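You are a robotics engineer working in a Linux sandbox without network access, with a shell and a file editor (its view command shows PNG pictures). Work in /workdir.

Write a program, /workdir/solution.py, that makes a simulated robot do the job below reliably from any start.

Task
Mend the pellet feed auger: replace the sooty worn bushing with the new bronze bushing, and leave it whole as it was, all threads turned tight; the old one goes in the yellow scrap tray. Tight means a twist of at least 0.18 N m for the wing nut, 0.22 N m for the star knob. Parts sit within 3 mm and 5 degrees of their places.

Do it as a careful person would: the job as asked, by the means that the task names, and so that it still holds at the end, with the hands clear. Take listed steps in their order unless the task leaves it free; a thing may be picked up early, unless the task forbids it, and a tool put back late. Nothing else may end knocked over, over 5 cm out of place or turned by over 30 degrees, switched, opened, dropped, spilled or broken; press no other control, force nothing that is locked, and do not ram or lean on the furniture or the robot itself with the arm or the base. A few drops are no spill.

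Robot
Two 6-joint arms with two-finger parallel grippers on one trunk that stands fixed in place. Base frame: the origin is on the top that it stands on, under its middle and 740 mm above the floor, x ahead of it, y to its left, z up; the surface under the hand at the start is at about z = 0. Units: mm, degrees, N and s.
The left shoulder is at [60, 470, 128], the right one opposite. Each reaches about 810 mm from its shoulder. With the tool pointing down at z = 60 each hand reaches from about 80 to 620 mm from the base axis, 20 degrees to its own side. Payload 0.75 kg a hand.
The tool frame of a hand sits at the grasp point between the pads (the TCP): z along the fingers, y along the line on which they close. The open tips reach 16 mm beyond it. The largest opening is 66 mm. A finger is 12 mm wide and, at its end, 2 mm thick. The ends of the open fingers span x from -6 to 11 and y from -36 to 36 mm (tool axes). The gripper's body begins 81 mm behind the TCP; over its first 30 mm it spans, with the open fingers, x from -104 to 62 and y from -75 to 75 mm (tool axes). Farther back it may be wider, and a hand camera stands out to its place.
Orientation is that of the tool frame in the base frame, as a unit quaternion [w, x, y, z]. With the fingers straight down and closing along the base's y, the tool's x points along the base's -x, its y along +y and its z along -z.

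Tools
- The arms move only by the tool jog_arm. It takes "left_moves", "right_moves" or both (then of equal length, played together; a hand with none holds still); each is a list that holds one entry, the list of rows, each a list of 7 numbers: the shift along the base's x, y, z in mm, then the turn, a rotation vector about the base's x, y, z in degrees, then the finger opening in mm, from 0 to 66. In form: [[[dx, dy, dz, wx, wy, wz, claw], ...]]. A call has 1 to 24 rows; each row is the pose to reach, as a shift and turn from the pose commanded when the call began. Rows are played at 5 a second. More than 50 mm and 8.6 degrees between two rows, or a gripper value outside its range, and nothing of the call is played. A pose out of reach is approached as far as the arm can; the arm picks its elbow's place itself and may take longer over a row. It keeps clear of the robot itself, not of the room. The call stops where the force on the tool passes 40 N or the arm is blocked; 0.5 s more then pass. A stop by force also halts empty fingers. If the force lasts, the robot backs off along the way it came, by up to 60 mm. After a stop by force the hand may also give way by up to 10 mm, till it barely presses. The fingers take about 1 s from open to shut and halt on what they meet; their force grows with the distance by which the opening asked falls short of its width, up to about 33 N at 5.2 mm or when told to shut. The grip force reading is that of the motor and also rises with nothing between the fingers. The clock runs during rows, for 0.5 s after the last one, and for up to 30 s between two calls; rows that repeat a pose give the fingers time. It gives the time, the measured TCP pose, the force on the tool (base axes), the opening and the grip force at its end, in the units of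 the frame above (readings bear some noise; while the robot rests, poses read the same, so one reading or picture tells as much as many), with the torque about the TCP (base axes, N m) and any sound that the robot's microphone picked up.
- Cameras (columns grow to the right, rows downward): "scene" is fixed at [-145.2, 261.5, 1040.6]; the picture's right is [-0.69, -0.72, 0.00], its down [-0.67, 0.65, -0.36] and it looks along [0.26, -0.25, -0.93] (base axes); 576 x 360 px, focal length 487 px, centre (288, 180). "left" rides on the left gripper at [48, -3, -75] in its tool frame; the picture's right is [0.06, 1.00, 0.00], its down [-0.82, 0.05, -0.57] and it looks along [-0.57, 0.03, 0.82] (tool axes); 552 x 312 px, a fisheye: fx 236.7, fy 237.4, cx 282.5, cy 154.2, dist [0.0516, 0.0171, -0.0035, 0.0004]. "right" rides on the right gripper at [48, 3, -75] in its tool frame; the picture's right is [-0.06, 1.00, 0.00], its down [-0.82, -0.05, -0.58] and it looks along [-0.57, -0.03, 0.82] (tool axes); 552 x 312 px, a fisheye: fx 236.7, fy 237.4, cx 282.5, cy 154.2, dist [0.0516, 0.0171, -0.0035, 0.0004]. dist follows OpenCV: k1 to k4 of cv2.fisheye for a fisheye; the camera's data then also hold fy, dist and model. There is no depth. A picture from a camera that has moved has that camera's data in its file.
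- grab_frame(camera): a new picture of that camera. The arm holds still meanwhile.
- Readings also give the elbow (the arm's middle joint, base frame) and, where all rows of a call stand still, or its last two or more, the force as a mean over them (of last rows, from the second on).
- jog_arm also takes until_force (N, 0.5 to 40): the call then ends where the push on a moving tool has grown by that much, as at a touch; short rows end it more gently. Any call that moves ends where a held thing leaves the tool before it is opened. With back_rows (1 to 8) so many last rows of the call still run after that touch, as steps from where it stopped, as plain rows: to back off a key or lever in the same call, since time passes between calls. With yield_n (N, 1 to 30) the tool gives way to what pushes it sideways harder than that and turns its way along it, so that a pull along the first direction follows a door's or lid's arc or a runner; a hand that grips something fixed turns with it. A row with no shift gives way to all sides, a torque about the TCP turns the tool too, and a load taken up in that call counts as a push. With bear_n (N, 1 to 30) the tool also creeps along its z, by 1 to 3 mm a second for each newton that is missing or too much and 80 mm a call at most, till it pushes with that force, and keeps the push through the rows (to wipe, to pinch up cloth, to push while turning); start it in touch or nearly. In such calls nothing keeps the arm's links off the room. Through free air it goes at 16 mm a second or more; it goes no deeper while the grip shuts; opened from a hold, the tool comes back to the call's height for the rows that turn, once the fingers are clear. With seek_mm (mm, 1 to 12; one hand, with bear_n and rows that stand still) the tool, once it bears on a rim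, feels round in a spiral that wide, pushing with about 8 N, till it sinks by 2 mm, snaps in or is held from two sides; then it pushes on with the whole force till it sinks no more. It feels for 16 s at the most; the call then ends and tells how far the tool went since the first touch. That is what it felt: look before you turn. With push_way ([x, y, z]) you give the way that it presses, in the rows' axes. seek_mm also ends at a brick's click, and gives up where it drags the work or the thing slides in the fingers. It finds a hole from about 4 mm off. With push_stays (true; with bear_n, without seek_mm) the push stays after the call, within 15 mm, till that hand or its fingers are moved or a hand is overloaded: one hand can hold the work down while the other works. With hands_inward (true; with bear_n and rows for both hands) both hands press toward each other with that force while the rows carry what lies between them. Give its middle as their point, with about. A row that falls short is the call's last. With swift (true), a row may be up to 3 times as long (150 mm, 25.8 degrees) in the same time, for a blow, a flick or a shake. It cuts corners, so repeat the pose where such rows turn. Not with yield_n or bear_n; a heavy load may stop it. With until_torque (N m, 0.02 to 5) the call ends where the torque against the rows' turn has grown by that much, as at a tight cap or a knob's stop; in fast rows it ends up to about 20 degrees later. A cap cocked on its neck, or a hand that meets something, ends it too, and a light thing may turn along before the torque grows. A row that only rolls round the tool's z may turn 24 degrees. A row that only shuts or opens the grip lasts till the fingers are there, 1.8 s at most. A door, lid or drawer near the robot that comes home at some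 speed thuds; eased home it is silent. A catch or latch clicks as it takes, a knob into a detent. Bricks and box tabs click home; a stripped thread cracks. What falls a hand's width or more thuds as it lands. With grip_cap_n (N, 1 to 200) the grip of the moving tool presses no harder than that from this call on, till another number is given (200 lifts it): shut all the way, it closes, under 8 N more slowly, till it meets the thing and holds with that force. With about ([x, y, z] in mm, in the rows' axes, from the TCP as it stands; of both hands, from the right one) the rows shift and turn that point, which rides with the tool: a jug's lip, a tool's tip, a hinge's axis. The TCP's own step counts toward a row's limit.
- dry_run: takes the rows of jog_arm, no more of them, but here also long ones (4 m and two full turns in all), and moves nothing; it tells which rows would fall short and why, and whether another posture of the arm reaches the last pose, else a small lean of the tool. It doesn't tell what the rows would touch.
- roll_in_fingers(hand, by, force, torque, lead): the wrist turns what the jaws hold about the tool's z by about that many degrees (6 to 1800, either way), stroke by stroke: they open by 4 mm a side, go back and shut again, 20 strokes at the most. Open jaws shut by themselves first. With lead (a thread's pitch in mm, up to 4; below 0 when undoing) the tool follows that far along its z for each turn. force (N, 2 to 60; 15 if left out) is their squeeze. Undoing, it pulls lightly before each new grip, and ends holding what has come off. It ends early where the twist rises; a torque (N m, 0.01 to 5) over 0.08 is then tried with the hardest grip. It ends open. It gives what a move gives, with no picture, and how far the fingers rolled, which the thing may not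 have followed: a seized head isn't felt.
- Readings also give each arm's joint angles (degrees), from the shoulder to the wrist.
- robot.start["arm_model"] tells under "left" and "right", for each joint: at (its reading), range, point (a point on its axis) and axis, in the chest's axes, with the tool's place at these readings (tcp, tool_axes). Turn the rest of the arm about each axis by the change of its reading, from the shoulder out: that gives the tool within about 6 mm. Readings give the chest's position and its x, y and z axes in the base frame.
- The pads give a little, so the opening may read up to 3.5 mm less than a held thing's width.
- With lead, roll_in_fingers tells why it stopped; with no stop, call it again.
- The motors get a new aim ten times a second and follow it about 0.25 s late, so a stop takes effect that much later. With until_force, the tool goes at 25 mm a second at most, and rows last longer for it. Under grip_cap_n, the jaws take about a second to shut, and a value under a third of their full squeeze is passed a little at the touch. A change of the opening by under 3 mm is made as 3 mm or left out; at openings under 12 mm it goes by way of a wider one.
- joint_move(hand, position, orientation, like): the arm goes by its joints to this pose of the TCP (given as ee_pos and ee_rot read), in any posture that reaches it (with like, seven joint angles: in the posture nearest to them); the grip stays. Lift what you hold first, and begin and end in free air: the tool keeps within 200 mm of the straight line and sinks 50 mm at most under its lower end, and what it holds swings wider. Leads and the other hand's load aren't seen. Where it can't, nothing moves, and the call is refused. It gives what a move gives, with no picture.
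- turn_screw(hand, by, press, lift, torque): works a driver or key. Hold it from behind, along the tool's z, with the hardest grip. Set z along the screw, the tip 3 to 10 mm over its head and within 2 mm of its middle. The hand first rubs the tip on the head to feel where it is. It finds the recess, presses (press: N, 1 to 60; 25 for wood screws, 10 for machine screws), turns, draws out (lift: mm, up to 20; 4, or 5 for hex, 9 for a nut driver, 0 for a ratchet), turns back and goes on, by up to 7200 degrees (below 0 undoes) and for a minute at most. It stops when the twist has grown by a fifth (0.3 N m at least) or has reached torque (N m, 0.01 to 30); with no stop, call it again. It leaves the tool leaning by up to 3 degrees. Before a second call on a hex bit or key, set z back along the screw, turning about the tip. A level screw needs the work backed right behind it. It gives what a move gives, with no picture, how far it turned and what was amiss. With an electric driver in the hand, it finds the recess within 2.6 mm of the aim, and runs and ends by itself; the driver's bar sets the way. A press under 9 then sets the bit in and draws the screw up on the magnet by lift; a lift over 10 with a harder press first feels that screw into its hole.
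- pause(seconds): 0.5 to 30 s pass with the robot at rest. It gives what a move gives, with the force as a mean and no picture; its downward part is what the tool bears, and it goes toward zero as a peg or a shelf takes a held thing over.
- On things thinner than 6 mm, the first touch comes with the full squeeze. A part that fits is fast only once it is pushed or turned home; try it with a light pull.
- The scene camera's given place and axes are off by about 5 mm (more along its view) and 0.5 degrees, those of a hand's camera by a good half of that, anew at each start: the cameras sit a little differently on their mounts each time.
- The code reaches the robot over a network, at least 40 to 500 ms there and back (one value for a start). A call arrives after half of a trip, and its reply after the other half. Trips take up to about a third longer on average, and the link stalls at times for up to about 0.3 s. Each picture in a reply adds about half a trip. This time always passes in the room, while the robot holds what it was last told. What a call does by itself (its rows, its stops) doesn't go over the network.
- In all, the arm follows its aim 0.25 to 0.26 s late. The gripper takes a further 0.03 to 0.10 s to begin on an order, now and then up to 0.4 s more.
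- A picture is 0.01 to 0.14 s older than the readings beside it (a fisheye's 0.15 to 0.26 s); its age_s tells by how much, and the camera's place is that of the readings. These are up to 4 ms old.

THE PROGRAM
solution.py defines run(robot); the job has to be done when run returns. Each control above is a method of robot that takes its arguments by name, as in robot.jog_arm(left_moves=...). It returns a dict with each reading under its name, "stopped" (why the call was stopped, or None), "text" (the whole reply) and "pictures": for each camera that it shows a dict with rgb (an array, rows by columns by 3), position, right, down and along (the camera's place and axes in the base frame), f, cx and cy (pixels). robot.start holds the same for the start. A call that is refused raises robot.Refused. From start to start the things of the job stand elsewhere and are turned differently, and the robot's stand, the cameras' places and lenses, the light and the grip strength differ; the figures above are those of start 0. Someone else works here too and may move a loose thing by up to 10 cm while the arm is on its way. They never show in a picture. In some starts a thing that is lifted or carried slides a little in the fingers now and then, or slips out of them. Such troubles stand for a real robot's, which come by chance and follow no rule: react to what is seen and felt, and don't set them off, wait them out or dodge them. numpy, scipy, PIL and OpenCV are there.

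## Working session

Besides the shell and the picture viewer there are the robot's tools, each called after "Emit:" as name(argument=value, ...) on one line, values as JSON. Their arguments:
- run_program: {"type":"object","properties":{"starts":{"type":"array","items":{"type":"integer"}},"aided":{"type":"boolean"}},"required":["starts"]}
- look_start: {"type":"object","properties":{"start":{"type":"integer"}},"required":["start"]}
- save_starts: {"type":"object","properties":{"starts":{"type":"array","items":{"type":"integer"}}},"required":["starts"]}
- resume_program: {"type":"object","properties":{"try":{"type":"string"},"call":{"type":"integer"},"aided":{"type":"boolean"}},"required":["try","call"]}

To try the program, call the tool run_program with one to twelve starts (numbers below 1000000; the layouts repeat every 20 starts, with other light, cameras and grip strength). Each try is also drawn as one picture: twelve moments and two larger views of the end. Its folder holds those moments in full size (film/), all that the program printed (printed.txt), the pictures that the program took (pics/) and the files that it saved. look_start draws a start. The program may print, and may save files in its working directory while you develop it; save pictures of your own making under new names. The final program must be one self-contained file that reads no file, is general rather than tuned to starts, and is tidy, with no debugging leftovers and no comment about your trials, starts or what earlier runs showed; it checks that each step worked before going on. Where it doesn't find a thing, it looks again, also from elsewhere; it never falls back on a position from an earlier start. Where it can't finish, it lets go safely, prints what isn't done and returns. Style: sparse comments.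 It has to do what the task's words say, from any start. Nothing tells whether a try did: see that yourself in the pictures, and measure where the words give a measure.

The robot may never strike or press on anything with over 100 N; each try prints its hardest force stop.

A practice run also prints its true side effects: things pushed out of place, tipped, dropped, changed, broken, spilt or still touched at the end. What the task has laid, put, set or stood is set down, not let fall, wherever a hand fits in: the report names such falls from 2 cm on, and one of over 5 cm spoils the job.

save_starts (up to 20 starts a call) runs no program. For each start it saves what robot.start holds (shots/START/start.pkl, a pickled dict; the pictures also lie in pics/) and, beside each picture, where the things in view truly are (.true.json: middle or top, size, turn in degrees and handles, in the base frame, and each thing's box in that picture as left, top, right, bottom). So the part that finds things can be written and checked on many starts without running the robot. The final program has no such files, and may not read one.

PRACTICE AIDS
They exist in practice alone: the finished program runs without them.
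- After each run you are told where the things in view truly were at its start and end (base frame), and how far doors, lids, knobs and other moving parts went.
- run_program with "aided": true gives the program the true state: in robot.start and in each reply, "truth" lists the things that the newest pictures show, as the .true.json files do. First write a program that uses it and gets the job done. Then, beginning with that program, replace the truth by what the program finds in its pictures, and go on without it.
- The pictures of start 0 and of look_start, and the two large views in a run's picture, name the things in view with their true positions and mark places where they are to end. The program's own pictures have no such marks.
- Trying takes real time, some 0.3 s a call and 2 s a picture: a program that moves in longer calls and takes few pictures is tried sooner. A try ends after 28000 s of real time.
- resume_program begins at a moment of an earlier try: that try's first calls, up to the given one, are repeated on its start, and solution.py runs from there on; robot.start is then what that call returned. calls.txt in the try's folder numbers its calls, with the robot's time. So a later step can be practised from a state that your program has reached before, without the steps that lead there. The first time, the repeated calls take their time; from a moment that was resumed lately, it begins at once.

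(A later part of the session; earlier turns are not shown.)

```bash
cd /workdir && cat src/50_plan.py src/60_find.py
```

```text
Places = collections.namedtuple("Places", "costs poses rise")
HAND_BOXES = [((-104, -75, -135), (62, 75, -81)), ((20, -25, -100), (66, 25, -62)), ((-55, -55, -245), (55, 55, -135))]
HAND_CORNERS = np.array([(x, y, high[2]) for low, high in HAND_BOXES for x in (low[0], high[0]) for y in (low[1], high[1])])
KNUCKLES = [(-10, -30, -40), (-10, 30, -40)]
STROKE_OPEN = 45.0
CHANCE = np.random.default_rng(0)
SWEEP = np.array([1, 1, 1, 0.5, 0.5, 0.2])  # how much each joint moves the hand


def outside(P, low, high):
    return np.maximum(np.subtract(low, P), P - high).max(1)


def clearance(tool, opening, points, kind=None, grasp=None):
    """How far the hand, and what it holds, stays from the points and the hand's body from the table."""
    near = points[np.abs(points - tool[:3, 3] + 110 * tool[:3, 2]).max(1) < 200]
    room = carry(tool, HAND_CORNERS)[:, 2].min() - 8
    if len(near):
        P = carry(inv(tool), near)
        x, y, back = P[:, 0], np.abs(P[:, 1]) - opening / 2, 16 - P[:, 2]
        fingers = np.max([-2 - 0.365 * back - x, x - 7.7 - 0.2 * back, -y, y - 2.1 - 0.43 * back, -back, back - 97], 0)
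        room = min(room, fingers.min(), *(outside(P, *box).min() - 5 for box in HAND_BOXES))
        if kind is not None:
            room = min(room, outside(carry(inv(grasp), P), kind.low, kind.high).min())
    return room


def forearm_clearance(arm, q, points):
    tall = points[points[:, 2] > 110]
    elbow, wrist = arm.chain.links(q)[2][[2, 4]]
    t = np.clip((tall - wrist) @ (elbow - wrist) / norm(elbow - wrist) ** 2, 0, 1)
    return np.linalg.norm(tall - wrist - t[:, None] * (elbow - wrist), axis=1).min(initial=500) - 45


def hop(lean, share):
    """How far the open hand rises on its way back, so that it passes over the part, also with the lower finger."""
    return 18 + 0.3 * abs(lean) * np.sin(np.pi * share)


def lean_of(tool):
    return 180 - tilt_of(tool)


class Planner:
    """Rates poses and ways of one arm among obstacle points."""

    def __init__(self, arm, points):
        self.arm, self.points, self.known = arm, points, {}

    def strains(self, tools, opening, rise, strokes):
        """What it costs the arm to work at each of these poses and rise from it, or inf; strokes turn half a round from there."""
        arm = self.arm
        # A hold that is already taken gets some leeway.
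        spare, dip = (0.45, 5) if arm.load else (0.0, 1)
        q = arm.postures(tools)
        strain = np.maximum(arm.strain(q), arm.strain(arm.postures(raised(tools, rise))))
        from_base = np.maximum(np.abs(carry_all(tools, KNUCKLES) - arm.shoulder * (1, 1, 0)) - Z * 80, 0)
        strain = np.maximum(strain, (185 - np.linalg.norm(from_base, axis=2).min(1)) / 32)
        tips = carry_all(tools, fingertips(opening))
        fine = (strain <= 1 + spare) & (tips[..., 2].min(1) > -dip) & (carry_all(tools, HAND_CORNERS)[..., 2].min(1) > 8.5)
        if strokes:
            fine &= np.abs(q[:, 5] + 180 * arm.chain.sense) < arm.LIMITS[5, 1]
        return np.where(fine, strain + 2 * np.maximum(strain - 0.7, 0) + np.abs(q[:, 5]) / 600, np.inf)

    def crowding(self, tool, opening, rise, strokes):
        """What the things around such a pose add to its cost."""
        if any(norm(d[:3]) < 45 and norm(d[3:]) < 25 for d in (gap(raised(tool, rise), T) for T in self.arm.shunned)):
            return np.inf
        poses = [(raised(tool, dz), opening) for dz in np.linspace(0, rise, 4)]
        if strokes:
            poses += [(rolled(tool, roll), STROKE_OPEN) for roll in (0, 180)]
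            for t in np.linspace(0, 1, 13):
                poses += [(rolled(tool, 180 * t), opening - 20), (raised(rolled(tool, 180 * t), hop(lean_of(tool), t)), STROKE_OPEN)]
        room = min(12, forearm_clearance(self.arm, self.arm.postures(tool[None])[0], self.points))
        for T, gape in poses:
            room = min(room, clearance(T, gape, self.points))
            if room < (-1.5 if self.arm.load else 0.5):
                return np.inf
        return 1.5 * (1 - room / 12) + max(0, 3 - room) / 2

    def cheapest(self, tools, extras, work, bound=np.inf, count=1, most=150):
        """So many of the poses, as (cost, index), that cost least and less than bound; work is (opening, rise, strokes)."""
        least, found = extras + self.strains(tools, *work), []
        for i in np.argsort(least)[:most]:
            if least[i] >= bound:
                break
            key = (np.round(tools[i, :3] * (100, 100, 100, 1)).astype(int).tobytes(), work)
                self.known[key] = self.crowding(tools[i], *work)
            if least[i] + self.known[key] < bound:
                found = sorted([*found, (least[i] + self.known[key], i)])[:count]
                bound = found[-1][0] if len(found) == count else bound
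        return found

    def placing(self, kind, grasp, opening, places, bound=np.inf):
        """The cheapest of the places for a part held so, as (cost, pose); the pose is None if there is none."""
        costs, poses, rise = places
        if len(poses) and tilt_of(poses[0]) % 179 > 1:
            # A tilted part is spun about its axis till the fingers close level.
            poses = np.vstack([rolled(poses, yaw_of(inv(grasp)) + turn) for turn in (0, 180)])
            costs = np.tile(costs, 2)
        strokes = kind.pitch > 0 and bool((poses[:, 2, 3] > 100).any())
        for cost, i in self.cheapest(poses @ inv(grasp), costs, (opening, rise, strokes), bound) if len(poses) else ():
            return cost, poses[i]
        return np.inf, None

    def hold(self, kind, source, rise, places, strokes=False, step=15):
        """The cheapest hold on a part at source with which it also gets to one of the places, or None."""
        if not len(places.poses):
            return None
        best, opening = (np.inf, None), kind.grip(source)[2]
        slant = abs(tilt_of(source) - tilt_of(places.poses[0])) / 2
        leans = range(-52, 53, 4) if slant > 10 else range(-42, 43, 6)
        ways = itertools.product(leans, *(((0, 15, -15, 30, -30), (0, 6, -6)) if kind is PLATE else ((0,), (0,))))
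        ways = [(abs(abs(lean) - slant) / 9 + 0.4 * (lean < 0) + abs(along) / 10 + abs(cant) / 3, lean, along, cant) for lean, along, cant in ways]
        for base, *way in sorted(ways):
            if base >= best[0]:
                break
            holds = kind.holds(source, step if strokes or kind.period == 15 else kind.period, *way)
            for first, i in self.cheapest(source @ holds, base, (opening, rise, strokes), best[0], 4):
                second, _ = self.placing(kind, inv(holds[i]), opening, places, best[0] - first)
                best = min(best, (first + second, holds[i]), key=lambda option: option[0])
        if best[1] is None and step > 5 and (strokes or kind is BUSHING):
            return self.hold(kind, source, rise, places, strokes, 5)
        return best[1]

    def place_for_load(self, places):
        arm = self.arm
        return self.placing(arm.load.kind, arm.grasp, min(66.0, round(arm.opening) + 20), places)[1]

    def room_at(self, q, opening):
        arm = self.arm
        tool, kind = arm.tool_at(q), arm.load and arm.load.kind
        lowest = carry(tool @ arm.grasp, kind.points)[:, 2].min() if kind else tool[2, 3] - 16
        return min(lowest, clearance(tool, opening, self.points, kind, arm.grasp), forearm_clearance(arm, q, self.points))

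    def ascent(self, q, opening):
        """Joint poses, with their heights, that lead up from q, sidestepping where the arm or the room asks for it."""
        arm, way = self.arm, []
        while True:
            tool = arm.tool_at(q)
            way.append((tool[2, 3], q))
            inward = (arm.shoulder - tool[:3, 3] + 200 * tool[:3, 2]) * (1, 1, 0)
            best = -np.inf, None
            for step, turn in [(0, 0), *((step, turn) for step in (18, 36) for turn in (0, 60, -60, 120, -120, 180))]:
                if tool[2, 3] > 340 or best[0] > 20 - step / 6:
                    break
                new = arm.reach(pose(tool[:3, :3], tool[:3, 3] + rot(Z * turn) @ inward / norm(inward) * step + Z * 40),
                                spare=max(0, arm.strain(q) - 1) + 0.2)
                if new is not None:
                    new[5] = q[5] + wrap(new[5] - q[5])
                    best = max(best, (min(21, self.room_at(new, opening)) - step / 6, new), key=lambda option: option[0])
            q = best[1]
            if q is None:
                return way

    def rooms(self, way, opening):
        """The room at small steps along a way of joint poses."""
        for a, b in zip(way, way[1:]):
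            for q in np.linspace(a, b, 2 + int((np.abs(b - a) * SWEEP).max() / 1.2)):
                yield self.room_at(q, opening)

    def detour(self, goal, opening, margin):
        """Legs that lead to the goal by two poses picked from a scatter around the way's ends, or None."""
        def free(*way):
            return all(room >= margin for room in self.rooms(way, opening))

        def handy(q):
            tool = self.arm.tool_at(q)
            return lean_of(tool) < 50 and (np.abs(tool[:3, 3]) < (500, 560, 400)).all() and self.room_at(q, opening) > margin + 12

        start, scatter = self.arm.q, CHANCE.normal(size=(400, 6)) * (22, 10, 22, 15, 20, 25)
        firsts, lasts = ([q for q in np.clip([Arm.HOME, *(end + scatter)], *Arm.LIMITS.T) if handy(q) and free(end, q)] for end in (start, goal))
        ways = sorted(([start, a, b, goal] for a in firsts for b in lasts), key=lambda way: np.linalg.norm(np.diff(way, axis=0) * SWEEP, axis=1).sum())
        return next(([[q] for q in way[1:]] for way in ways[:100] + ways[100::1 + len(ways) // 300] if free(*way[1:3])), None)

    def route(self, goal, opening):
        """Legs, each a list of joint poses, that lead to the goal over everything in between; none if there is no way."""
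        start = self.arm.q
        wanted = min(20, self.room_at(start, opening) - 1, self.room_at(goal, opening) - 1)
        best = min(self.rooms([start, goal], opening)), [[goal]]
        ascents = [] if best[0] >= wanted else [self.ascent(q, opening) for q in (start, goal)]
        for height, via in [*((height, []) for height in range(130, 371, 40)), (250, [Arm.HOME]), (370, [Arm.HOME])]:
            if best[0] >= wanted:
                break
            up, down = ([q for i, (z, q) in enumerate(way) if not i or z < height + 20] for way in ascents)
            room = min(self.rooms(up + via + down[::-1], opening))
            if room > best[0] + 1:
                best = room, [leg for leg in (up[1:], via, down[-1:], down[-2::-1]) if leg]
        for margin in (min(wanted, 12), min(wanted, 4)):
            legs = best[1] if best[0] >= margin else self.detour(goal, opening, margin)
            if legs:
                return legs
        return []


def tint(view, name):
    """How much each pixel has the colour of that name, from 0 to 1, whatever the light's cast."""
    light = np.log(view.rgb.astype(np.float32) + 12)
    ratios = light[..., :2] - light[..., 1:]
    u, v = np.moveaxis(ratios - np.median(ratios[(view.lab[..., 0] > 45) & ~view.masked], 0), -1, 0)
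    strength = {"red": (u - np.maximum(v, 0) - 0.15) / 0.3, "yellow": (v - 1.5 * u - 0.1) / 0.2,
                "bronze": np.minimum(u + v - 0.2, 2 * v - u) / 0.3}[name]
    return cv2.GaussianBlur(np.clip(strength, 0, 1), (0, 0), 0.8)


def morph(mask, operation, radius):
    disc = cv2.getStructuringElement(cv2.MORPH_ELLIPSE, (2 * radius + 1,) * 2)
    return cv2.morphologyEx(mask.astype(np.uint8), operation, disc) > 0


def regions(mask, least):
    count, labels, stats, _ = cv2.connectedComponentsWithStats(mask.astype(np.uint8), connectivity=4)
    return [labels == i for i in range(1, count) if stats[i, cv2.CC_STAT_AREA] >= least]


def busy(view, limit):
    """Pixels that are on an edge or dark, as no bare table is."""
    lab = cv2.GaussianBlur(view.lab, (0, 0), 0.9)
    slope = np.hypot(*(np.linalg.norm(cv2.Sobel(lab, cv2.CV_32F, i, 1 - i) / 8, axis=2) for i in (0, 1)))
    return (slope > limit) | (lab[..., 0] < 30)


def tabletop(view):
    """Pixels of the wide plain stretches."""
    marks = sum(regions(busy(view, 1.6), 30), view.masked | (np.linalg.norm(view.lab[..., 1:], axis=2) > 30))
    wide = regions(morph(~marks, cv2.MORPH_ERODE, 3 if view.k is None else 9), 2000 if view.k is None else 800)
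    return morph(sum(wide, np.zeros_like(marks)), cv2.MORPH_DILATE, 3 if view.k is None else 9)


class Table:
    """A map of the table: where it is bare, and what stands on it besides the job's things."""

    CELL, LOW, HIGH = 4.0, np.array([-40.0, -600.0]), np.array([640.0, 600.0])
    TALLEST = 270.0

    def __init__(self):
        self.grid = np.stack(np.meshgrid(*(np.arange(a, b, self.CELL) for a, b in zip(self.LOW, self.HIGH)), [0.0], indexing="ij"), -1)[:, :, 0]
        self.bare = self.within = np.zeros(self.grid.shape[:2], bool)
        self.obstacles = self.cells(24) + Z * self.TALLEST

    def index(self, P):
        i = np.clip(np.round((np.asarray(P)[..., :2] - self.LOW) / self.CELL).astype(int), 0, np.subtract(self.bare.shape, 1))
        return i[..., 0], i[..., 1]

    def cells(self, step):
        return self.grid[::int(step / self.CELL), ::int(step / self.CELL)].reshape(-1, 3)

    def heap(self, blocked):
        """Points on the top and sides of what covers these cells: it leans back where it faces the robot, else it is sheer."""
        soft = cv2.GaussianBlur(blocked.astype(np.float32), (0, 0), 6)
        rim, (ahead, aside) = blocked & ~morph(blocked, cv2.MORPH_ERODE, 3), np.gradient(soft)
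        foot = blocked & ~morph(blocked, cv2.MORPH_ERODE, 1) & (ahead > 1.2 * np.abs(aside))
        height = np.minimum(15 + 2.7 * self.CELL * cv2.distanceTransform((~foot).astype(np.uint8), cv2.DIST_L2, 5), self.TALLEST)
        layers = [(blocked, height), *((rim & (height > z), 0 * height + z) for z in np.arange(15, self.TALLEST, 30))]
        return np.vstack([(self.grid + Z * z[..., None])[::3, ::3][where[::3, ::3]] for where, z in layers])

    def assume_full(self, middle):
        """Until the table is charted, takes it for a pit with the work at its bottom."""
        cells = self.cells(16)
        height = 2 * np.linalg.norm(cells - middle, axis=1) - 160
        self.obstacles = (cells + Z * np.minimum(height, self.TALLEST)[:, None])[height > 20]

    def covered(self, points, margin):
        """The cells under these points, with a margin."""
        mask = np.zeros(self.bare.shape, bool)
        mask[self.index(points)] = True
        return morph(morph(mask, cv2.MORPH_CLOSE, 3), cv2.MORPH_DILATE, round(margin / self.CELL))

    def chart(self, views, middle, known):
        """Maps the table from the views; known are points of the things that count apart."""
        distance, none = np.linalg.norm(self.grid - middle, axis=2), np.zeros_like(self.bare)
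        plain = (morph(self.top(view, tabletop(view), 0)[0] > 0.5, cv2.MORPH_ERODE, 1) for view in views)
        bare = sum((r for mask in plain for r in regions(mask, 30) if distance[r].min() < 380), none)
        bare = morph(sum((r for r in regions(morph(bare, cv2.MORPH_OPEN, 2), 2000) if distance[r].min() < 250), none), cv2.MORPH_DILATE, 1)
        rest = ~morph(bare, cv2.MORPH_DILATE, 1) & ~self.covered(np.vstack([known, FIXTURES]), 24)
        blocked = morph(sum(regions(morph(rest, cv2.MORPH_OPEN, 9), 300), none), cv2.MORPH_CLOSE, 20)
        self.bare = morph(bare, cv2.MORPH_DILATE, 1) & ~blocked
        hull = cv2.convexHull(cv2.findNonZero(self.bare.astype(np.uint8)))
        self.within = morph(cv2.fillConvexPoly(none.astype(np.uint8), hull, 1), cv2.MORPH_ERODE, 7)
        self.obstacles = np.vstack([FIXTURES, self.heap(cv2.dilate(blocked.astype(np.uint8), np.ones((1, 7))) > 0)])

    def top(self, view, image, z):
        """The image as it lies on the level z, and where the view shows that level."""
        uv = view.pixels(self.grid + Z * z)
        seen = view.clear(uv)
        return view.sample(uv, image.astype(np.float32)) * seen, seen

    def stamp(self, cue, seen, half, count, yaws=range(0, 180, 6), where=True):
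        """The best places, as (score, pose), of a rectangle that holds the cue while its surround does not."""
        def mean(part):
            return np.divide(*(cv2.filter2D(a.astype(np.float32), -1, part / part.sum()) + b for a, b in ((cue, 0), (seen, 0.15))))

        n = int(norm(half) / self.CELL) + 6
        cells = np.stack(np.mgrid[-n:n + 1, -n:n + 1], -1) * self.CELL
        outs = [(np.abs(cells @ rot(Z * yaw)[:2, :2]) - half).max(-1) for yaw in yaws]
        scores = [mean(out < 0) - 1.5 * mean((out > 5) & (out < 22)) for out in outs]
        best, turn, found = np.max(scores, 0) * where, np.argmax(scores, 0), []
        for _ in range(count):
            i = np.unravel_index(best.argmax(), best.shape)
            found.append((best[i], upright(self.grid[i], yaws[turn[i]])))
            best[np.linalg.norm(self.grid - self.grid[i], axis=2) < max(40, 0.7 * max(half))] = -1
        return [place for place in found if place[0] > 0.12]

    def spot(self, view, colour, z, half, shape):
        """Places of a big coloured thing whose edges the view bears out, as (score, pose), the best first."""
        found = []
        for score, guess in self.stamp(*self.top(view, tint(view, colour), z), half, 3):
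            T, share = fit_part(view, shape, guess, np.diag(np.square([8, 8, 3, 0.7, 0.7, 6])), (7, 5, 4, 3, 3, 2, 2, 2), step=4)
            found.append((score * share, upright(T[:3, 3] * (1, 1, 0), yaw_of(T))))
        return sorted(found, key=lambda place: -place[0])

    def relief(self, points):
        height = np.zeros(self.bare.shape, np.float32)
        np.maximum.at(height, self.index(points), points[:, 2])
        return cv2.dilate(cv2.morphologyEx(height, cv2.MORPH_CLOSE, np.ones((5, 5), np.uint8)), np.ones((3, 3), np.uint8))

    def blobs(self, views, points, colour, half, level):
        """Small things that lie on this level, as (score, pose), apart from the things that the points stand for."""
        relief, cue, weight = self.relief(points), 0, 0
        for view in views:
            marks = morph(busy(view, 3.5), cv2.MORPH_CLOSE, 2)
            top, seen = self.top(view, np.maximum(tint(view, colour), 0.4 * marks) if colour else marks, level + 10)
            eye, seen = view.pose[:3, 3], seen & self.within
            for z in (3, *range(10, int(min(self.TALLEST, eye[2]) - level), 10)):
                seen &= relief[self.index(self.grid + (eye - self.grid) * max(z - 10, 0) / (eye[2] - level - 10))] < level + z
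            cue, weight = cue + top * seen, weight + seen
        yaws = range(0, 180, 6) if half[0] > 2 * half[1] else (0,)
        borne = morph(np.abs(relief - level) < 3, cv2.MORPH_DILATE, 2)
        return [(score, raised(T, level)) for score, T in self.stamp(cue / np.maximum(weight, 1), weight > 0, half, 20, yaws, borne)]

    def bareness(self, p):
        return cv2.blur(self.bare.astype(np.float32), (11, 11))[self.index(p)]

    def room(self, taken):
        """A function that gives how far a place is from all that is not bare table."""
        used = np.zeros(self.bare.shape, np.uint8)
        used[self.index(taken)] = 1
        free = self.bare & (cv2.morphologyEx(used, cv2.MORPH_CLOSE, np.ones((5, 5), np.uint8)) == 0)
        distance = cv2.distanceTransform(np.pad(free, 1).astype(np.uint8), cv2.DIST_L2, 5)[1:-1, 1:-1] * self.CELL
        return lambda p: distance[self.index(p)]
```

```bash
cd /workdir && cat src/65_bench.py
```

```text
class Bench:
    """What is known of the things on the table, and the moving about and looking that keeps it true."""

    HOVER = 35.0
    ON_TABLE = 2, 2, 1.5, 0.01, 0.01, 6  # how far a fit may move a loose part

    def __init__(self, robot):
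        self.robot, self.cal, self.table = robot, Calibration(), Table()
        self.arms = [Arm(robot, name, self.cal) for name in ("left", "right")]
        shaft = (SHAFT_TOP, 3.0), (SHAFT_THREAD, 2.4)
        self.old = Part("worn bushing", BUSHING, (0, 0, 82), shaft)
        self.new = Part("new bushing", BUSHING, (0, 0, 82), (*shaft, (SHOULDER, 0.5), (94, 0.5)), "bronze", pinned=False)
        self.plate = Part("retainer plate", PLATE, (0, 0, 106), (*shaft, (SHOULDER, 0.8), (STUD_TOP, 0.9), (STUD_THREAD, 1.0)), "red")
        self.nuts = [Part(f"{which} wing nut", NUT, (STUD * i, 0, STUD_THREAD), [(STUD_TOP, 0.7)])
                     for which, i in (("first", 1), ("second", -1))]
        self.gear = Part("drive gear", GEAR, (0, 0, SHOULDER), [(SHAFT_TOP, 0.9), (SHAFT_THREAD, 0.4)])
        self.knob = Part("star knob", KNOB, (0, 0, SHAFT_THREAD), [(SHAFT_TOP, 0.7)])
        self.parts = [self.old, self.new, self.plate, *self.nuts, self.gear, self.knob]
        self.tray, self.scene_shift = None, np.zeros(3)

    @property
    def arm(self):
        """The arm that works on the auger."""
        return self.arms[0]

    def where(self, part):
        return self.cal.auger() @ part.pose if part.pinned else part.pose

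    def holder(self, part):
        return next((arm for arm in self.arms if arm.load is part), None)

    def lying(self, without=None):
        """The parts that are in no hand and whose place is known."""
        return [p for p in self.parts if p is not without and p.pose is not None]

    def things(self, without=None):
        """Points on the auger, the tray and the parts."""
        points = [carry(self.cal.auger(), HOUSING_POINTS), *(carry(self.where(p), p.kind.points) for p in self.lying(without))]
        return np.vstack(points + ([] if self.tray is None else [carry(self.tray, TRAY_POINTS)]))

    def planner(self, arm, without=None):
        return Planner(arm, np.vstack([self.things(without), self.table.obstacles]))

    def hiders(self, arm, without=None):
        """What may hide edges, as (solids, pose)."""
        solids = [(p.kind.bulk, self.where(p)) for p in self.lying(without)]
        return solids + ([(arm.load.kind.bulk, arm.tool @ arm.grasp)] if arm.load else [])

    def check_load(self, arm):
        if arm.load and arm.opening < 2:
            part, arm.load = arm.load, None
            part.lose(arm.tool @ arm.grasp)
            raise Trouble(f"the {part.name} slipped out of the fingers")

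    def go(self, arm, goal, claw=66.0):
        """Takes the hand through free air to a true pose, or to joint angles; a hand that holds something stays shut."""
        claw = None if arm.load else claw
        q = goal if np.ndim(goal) == 1 else arm.reach(goal, spare=0.4)
        for _ in range(0 if q is None else 2):
            if arm.adrift:
                arm.resync()
            for leg in self.planner(arm).route(q, max(arm.opening, claw or 0)):
                reply = arm.travel(leg, claw)
                self.check_load(arm)
                if reply["stopped"]:
                    break
            if np.abs(arm.q - q).max() < 2.5:
                return
            arm.adrift = True
        arm.shunned.append(goal if q is None else arm.tool_at(q))
        raise Trouble("the arm finds no way to a pose")

    def home(self, arm):
        if np.abs(arm.q - Arm.HOME).max() > 3:
            self.go(arm, Arm.HOME)

    def use(self, arm):
        """Clears the other arm away, and calibrates this one before its first work."""
        self.home(self.arms[arm is self.arm])
        if not arm.calibrated and not self.calibrate(arm):
            raise Trouble(f"the {arm.name} hand cannot make out the auger")

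    def glance(self, arm, target, distance, floor, turn=0.0, slant=15.0):
        """Takes the hand, no lower than floor, to where its camera looks down on the target; tells whether it can."""
        hands, costs = [], []
        for lean in (20, 5, 35, -10, -25, -40):
            for aside in (0, 25, -25, 55, -55, 90, -90):
                hand = hand_pose((0, 0, 0), heading(target - arm.shoulder) + arm.side * (turn + aside), lean)
                hand[:3, 3] = target - carry(hand, arm.lens[:3, 3] + rot(-Y * 18) @ Z * distance)
                hands.append(raised(hand, max(0, floor - hand[2, 3])))
                costs.append(abs(lean - slant) / 25 + abs(aside) / 60)
        found = self.planner(arm).cheapest(np.array(hands), costs, (66.0, 0, False))
        if found:
            self.go(arm, hands[found[0][1]])
        return bool(found)

    def see_auger(self, arm, wide=False):
        view, to_auger = arm.look(), inv(self.cal.auger())
        plated = self.plate.pinned and self.plate.pose[2, 3] < self.plate.seat[2, 3] + 3
        shape = HOUSING + [SEATED_PLATE] * int(plated)
        others = [(solids, to_auger @ T) for solids, T in self.hiders(arm, self.plate if plated else None)]
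        if wide and arm.opening > 60:
            arm.fit_fingers(view)
        view.fits = arm.fit_auger(view, shape, others, wide)
        if wide and plated and not view.fits:
            for _, T in self.table.spot(view, *AUGER_MARK)[:1]:
                T = rolled(T, 180 * (T[:3, 0] @ self.cal.auger()[:3, 0] < 0))
                view.fits = arm.fit_auger(view, shape, others, wide, inv(T) @ view.pose)
        return view

    def calibrate(self, arm):
        """Looks at the auger from several sides; tells whether it is there."""
        good = 0
        for n, turn in enumerate((60, 0, -60, 120, 20, -100, 80)):
            if self.glance(arm, self.cal.auger()[:3, 3] + Z * 100, *((215, 225) if good else (250, 255)), turn):
                good += self.see_auger(arm, wide=True).fits
            if good >= 4 or (n >= 2 and not good):
                break
        arm.calibrated = good >= 2
        return arm.calibrated

    def scene(self):
        for arm in self.arms:
            self.home(arm)
        view = View(self.robot.grab_frame(camera="scene")["pictures"]["scene"])
        view.pose = pose(p=self.scene_shift) @ view.read
        return view

    def overview(self, arm):
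        """Pictures of the table from high above."""
        self.home(self.arms[arm is self.arm])
        return [self.see_auger(arm) if arm.calibrated else arm.look()
                for x, y in ((230, -140), (180, 60), (330, 60), (180, 300), (330, 420))
                if self.glance(arm, np.array([x, y * arm.side, 0.0]), 420, 305)]

    def sweeps(self, near, views=None):
        """Ever wider looks for something, each a list of views."""
        if views:
            yield views
        arm = next((arm for arm in self.arms if arm.load), self.arm)
        if near is not None:
            self.use(arm)
            for turn in (0, 80):
                yield [arm.look()] if self.glance(arm, near * (1, 1, 0), 330, 200, turn) else []
        yield [self.scene(), *self.overview(arm)]
        self.use(self.arms[arm is self.arm])
        yield self.overview(self.arms[arm is self.arm])

    def find_auger(self, views):
        """Tries the likeliest places of the auger until a hand's camera bears one out."""
        found = [(score, T, view) for view in views for score, T in self.table.spot(view, *AUGER_MARK)]
        for _, T, view in sorted(found, key=lambda place: -place[0])[:2]:
            self.cal.suppose(T)
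            self.table.assume_full(T[:3, 3])
            self.arms.sort(key=lambda arm: norm(arm.shoulder - T[:3, 3]))
            self.home(self.arms[1])
            if self.calibrate(self.arm):
                self.scene_shift += (self.cal.auger()[:3, 3] - T[:3, 3]) * (view.k is None)
                return True
        self.table = Table()
        return False

    def find_tray(self, views=None):
        for views in self.sweeps(None if views else self.tray[:3, 3], views):
            found = [(score + 0.1 * (view.k is not None), T) for view in views
                     for score, T in self.table.spot(view, *TRAY_MARK) if score > 0.25]
            if found:
                self.tray = max(found, key=lambda place: place[0])[1]
                return
        raise Trouble("the yellow tray is not to be found")

    def see_tray(self, arm):
        """Corrects the tray's place from just above it, or seeks it if it has gone."""
        view = arm.look()
        T, share = fit_part(view, TRAY, slide_into_place([view], TRAY, self.tray, square(16, 1))[0], np.diag(np.square([6, 6, 2, 0.3, 0.3, 4])),
                            (9, 7, 5, 4, 3, 2, 2), self.hiders(arm), step=3)
        if share < 0.55:
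            self.find_tray()
            raise Trouble("the tray is not where it was")
        self.tray = upright(T[:3, 3] * (1, 1, 0), yaw_of(T))

    def survey(self):
        scene = self.scene()
        if not (self.arm.calibrated or self.find_auger([scene]) or any(self.find_auger(self.overview(arm)) for arm in list(self.arms))):
            raise Trouble("the auger is not to be found")
        scene.pose = pose(p=self.scene_shift) @ scene.read
        views = [scene, *self.overview(self.arm)]
        self.find_tray(views)
        self.table.chart(views, self.cal.auger()[:3, 3], self.things())
        self.search(self.new, views)
        self.table.chart(views, self.cal.auger()[:3, 3], self.things())

    def match(self, view, shape, guesses, spread, camera=None, others=()):
        """Fits the edges from each guess; gives the best pose and its share of edges met."""
        fits = [fit_part(view, shape, guess, np.diag(np.square(spread)), (7, 5, 4, 3, 2, 2), others, camera) for guess in guesses]
        return max(fits, key=lambda fit: fit[1])

    def see_part(self, arm, part, guesses=None):
        """Corrects the part's pose from a close look; tells whether it is there."""
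        view, shape = self.see_auger(arm) if part.pinned else arm.look(), part.kind.shape(part.tilt())
        turns = {NUT: range(-75, 91, 15), KNOB: range(-24, 25, 12), GEAR: (-5, 0, 5)}.get(part.kind, (0,))
        guesses = [rolled(T, turn) for T in guesses or [self.where(part)] for turn in (turns if part.tilt() < 30 else (0,))]
        if not part.pinned:
            guesses += [slide_into_place([view], shape, T, square(13, 1))[0] for T in guesses]
        T, share = self.match(view, shape, guesses, [0.7, 0.7, 2, 0.3, 0.3, 6] if part.pinned else self.ON_TABLE,
                              others=[(HOUSING, self.cal.auger()), *self.hiders(arm, part)])
        if share < 0.55:
            return False
        local = inv(self.cal.auger()) @ T
        part.pose = upright((*part.seat[:2, 3], local[2, 3]), yaw_of(local)) if part.pinned else T
        return True

    def see_load(self, arm, view=None):
        """Finds how the part sits in the fingers, also where it has slid or swung in them."""
        view, part = view or arm.look(), arm.load
        self.check_load(arm)
        shape, spread = part.kind.shape(part.tilt()), [1.5, 0.3, 1.5, 0.7, 0.8, 5 if part.kind is NUT else 2]
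        guesses, pads = [rolled(arm.grasp, turn) for turn in ((0, -22, 22) if shape is NUT.edges else (0,))], pose(p=Z * PADS)
        T, share = self.match(view, shape, guesses, spread, arm.mount())
        for tips in ((0,), (-8, 8, -16, 16)):
            if share < 0.7:
                shifted = [pads @ pose(rot(Y * tip), (x, 0, z)) @ inv(pads) @ guess
                           for guess in guesses for x in (-4, 0, 4) for z in (0, 4) for tip in tips]
                T, share = max((T, share + 0.08), self.match(view, shape, shifted, spread, arm.mount()), key=lambda fit: fit[1])
        if share > 0.6:
            arm.grasp = T
        return view

    def blobs(self, part, views, obstacles):
        """Where, within the hands' working area, the views show something that may be the part; the likeliest first."""
        def likelihood(score, p):
            near = self.cal.auger()[:3, 3] if part.last_seen is None else part.last_seen
            return score * (0.3 + self.table.bareness(p)) / (1 + (norm((p - near)[:2]) / 200) ** 2)

        points, high = np.vstack([self.things(part), obstacles]), part.kind.high
        found = self.table.blobs(views, points, part.colour, high[:2] if part.kind is PLATE else high[[0, 0]], 0)
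        found.sort(key=lambda blob: -likelihood(blob[0], blob[1][:3, 3]))
        return [T for _, T in found if 10 < T[0, 3] < 520 and abs(T[1, 3]) < 550 and self.vacant(part)(T[:3, 3])]

    def vacant(self, part):
        """A function that tells whether the other things leave a place on the table to the part."""
        points = np.vstack([self.things(part), FIXTURES])
        points = points[(points[:, 2] > 5) & (points[:, 2] < 45), :2]
        return lambda p: np.linalg.norm(points - p[:2], axis=1).min() > 11

    def sightings(self, arm, part, view, T):
        """For each tilt at which the part may rest, the pose near T that meets the view best, with its share."""
        kind, vacant, found = part.kind, self.vacant(part), {}
        for tilt, rests in itertools.groupby(kind.rests, key=lambda rest: rest[0]):
            yaws = range(0, 360, 15) if tilt % 180 else range(0, kind.period, 5 if kind is GEAR else 15)
            slid = [slide_into_place([view], kind.shape(tilt), rolled(T, yaw) @ kind.laid(*rest), square(39, 1.3)) for rest in rests for yaw in yaws]
            guesses = [guess for guess, _ in sorted(slid, key=lambda place: -place[1]) if vacant(kind.middle(guess))]
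            if guesses:
                found[tilt] = self.match(view, kind.shape(tilt), guesses[:4], self.ON_TABLE,
                                         others=[(HOUSING, self.cal.auger()), *self.hiders(arm, part)])
        return found

    def inspect(self, part, blob):
        """Looks closely at something on the table, from above and aslant; tells whether both looks show the part."""
        def look(T, *way):
            if any(self.glance(arm, T[:3, 3] + Z * 10, distance, 80, *way) for distance in (150, 210)):
                return self.sightings(arm, part, arm.look(), T)

        for arm in sorted(self.arms, key=lambda arm: norm(blob[:3, 3] - arm.shoulder) > 560):
            if arm.load or norm(blob[:3, 3] - arm.shoulder) > 760:
                continue
            self.use(arm)
            first, middle = look(blob), part.kind.middle
            if first is None:
                continue
            T, share = max(first.values(), key=lambda fit: fit[1], default=(None, 0))
            second = share > 0.6 and look(upright(middle(T) * (1, 1, 0), yaw_of(T)), 70, -10) or {}
            both = [((first[tilt][1] + share) / 2, T) for tilt, (T, share) in second.items()
                    if tilt in first and norm(middle(T) - middle(first[tilt][0])) < 10]
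            share, T = max(both, key=lambda fit: fit[0], default=(0, None))
            part.pose = T if share > 0.66 else None
            return share > 0.66
        return False

    def on_pin(self, part):
        """Looks whether a part that was let go over its pin has come to rest on it."""
        seat = self.cal.auger() @ part.seat
        if part.last_seen is None or norm((part.last_seen - seat[:3, 3])[:2]) > 15:
            return False
        self.use(self.arm)
        if not self.glance(self.arm, seat[:3, 3] + Z * 20, 160, SHAFT_TOP + 55, 45):
            return False
        part.pinned, part.pose = True, part.seat
        heights = (part.kind.travel,) if part.kind.pitch else (0, *(gate - seat[2, 3] for gate, _ in part.gates[1:]))
        if not self.see_part(self.arm, part, [raised(seat, height) for height in heights]):
            part.pinned, part.pose = False, None
        elif part.kind.pitch and part.height() > part.kind.travel - 3.5:
            part.put_on(part.kind.travel, yaw_of(part.pose))
        return part.pinned

    def search(self, part, views=None):
        """Finds a part whose place is not known."""
        if part.pose is not None or self.holder(part) or self.on_pin(part):
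            return
        tried = []
        for views in filter(None, self.sweeps(part.last_seen, views)):
            # Close to an obstacle the part may have been charted as a piece of it.
            for obstacles, count in ((self.table.obstacles, 3), (FIXTURES, 2 * (len(views) > 1))):
                fresh = [T for T in self.blobs(part, views, obstacles) if sum(norm(T[:3, 3] - p) < 25 for p in tried) < 1 + (count > 2)]
                for blob in fresh[:count]:
                    tried.append(blob[:3, 3])
                    if self.inspect(part, blob):
                        return
        raise Trouble(f"the {part.name} is not to be found")
```

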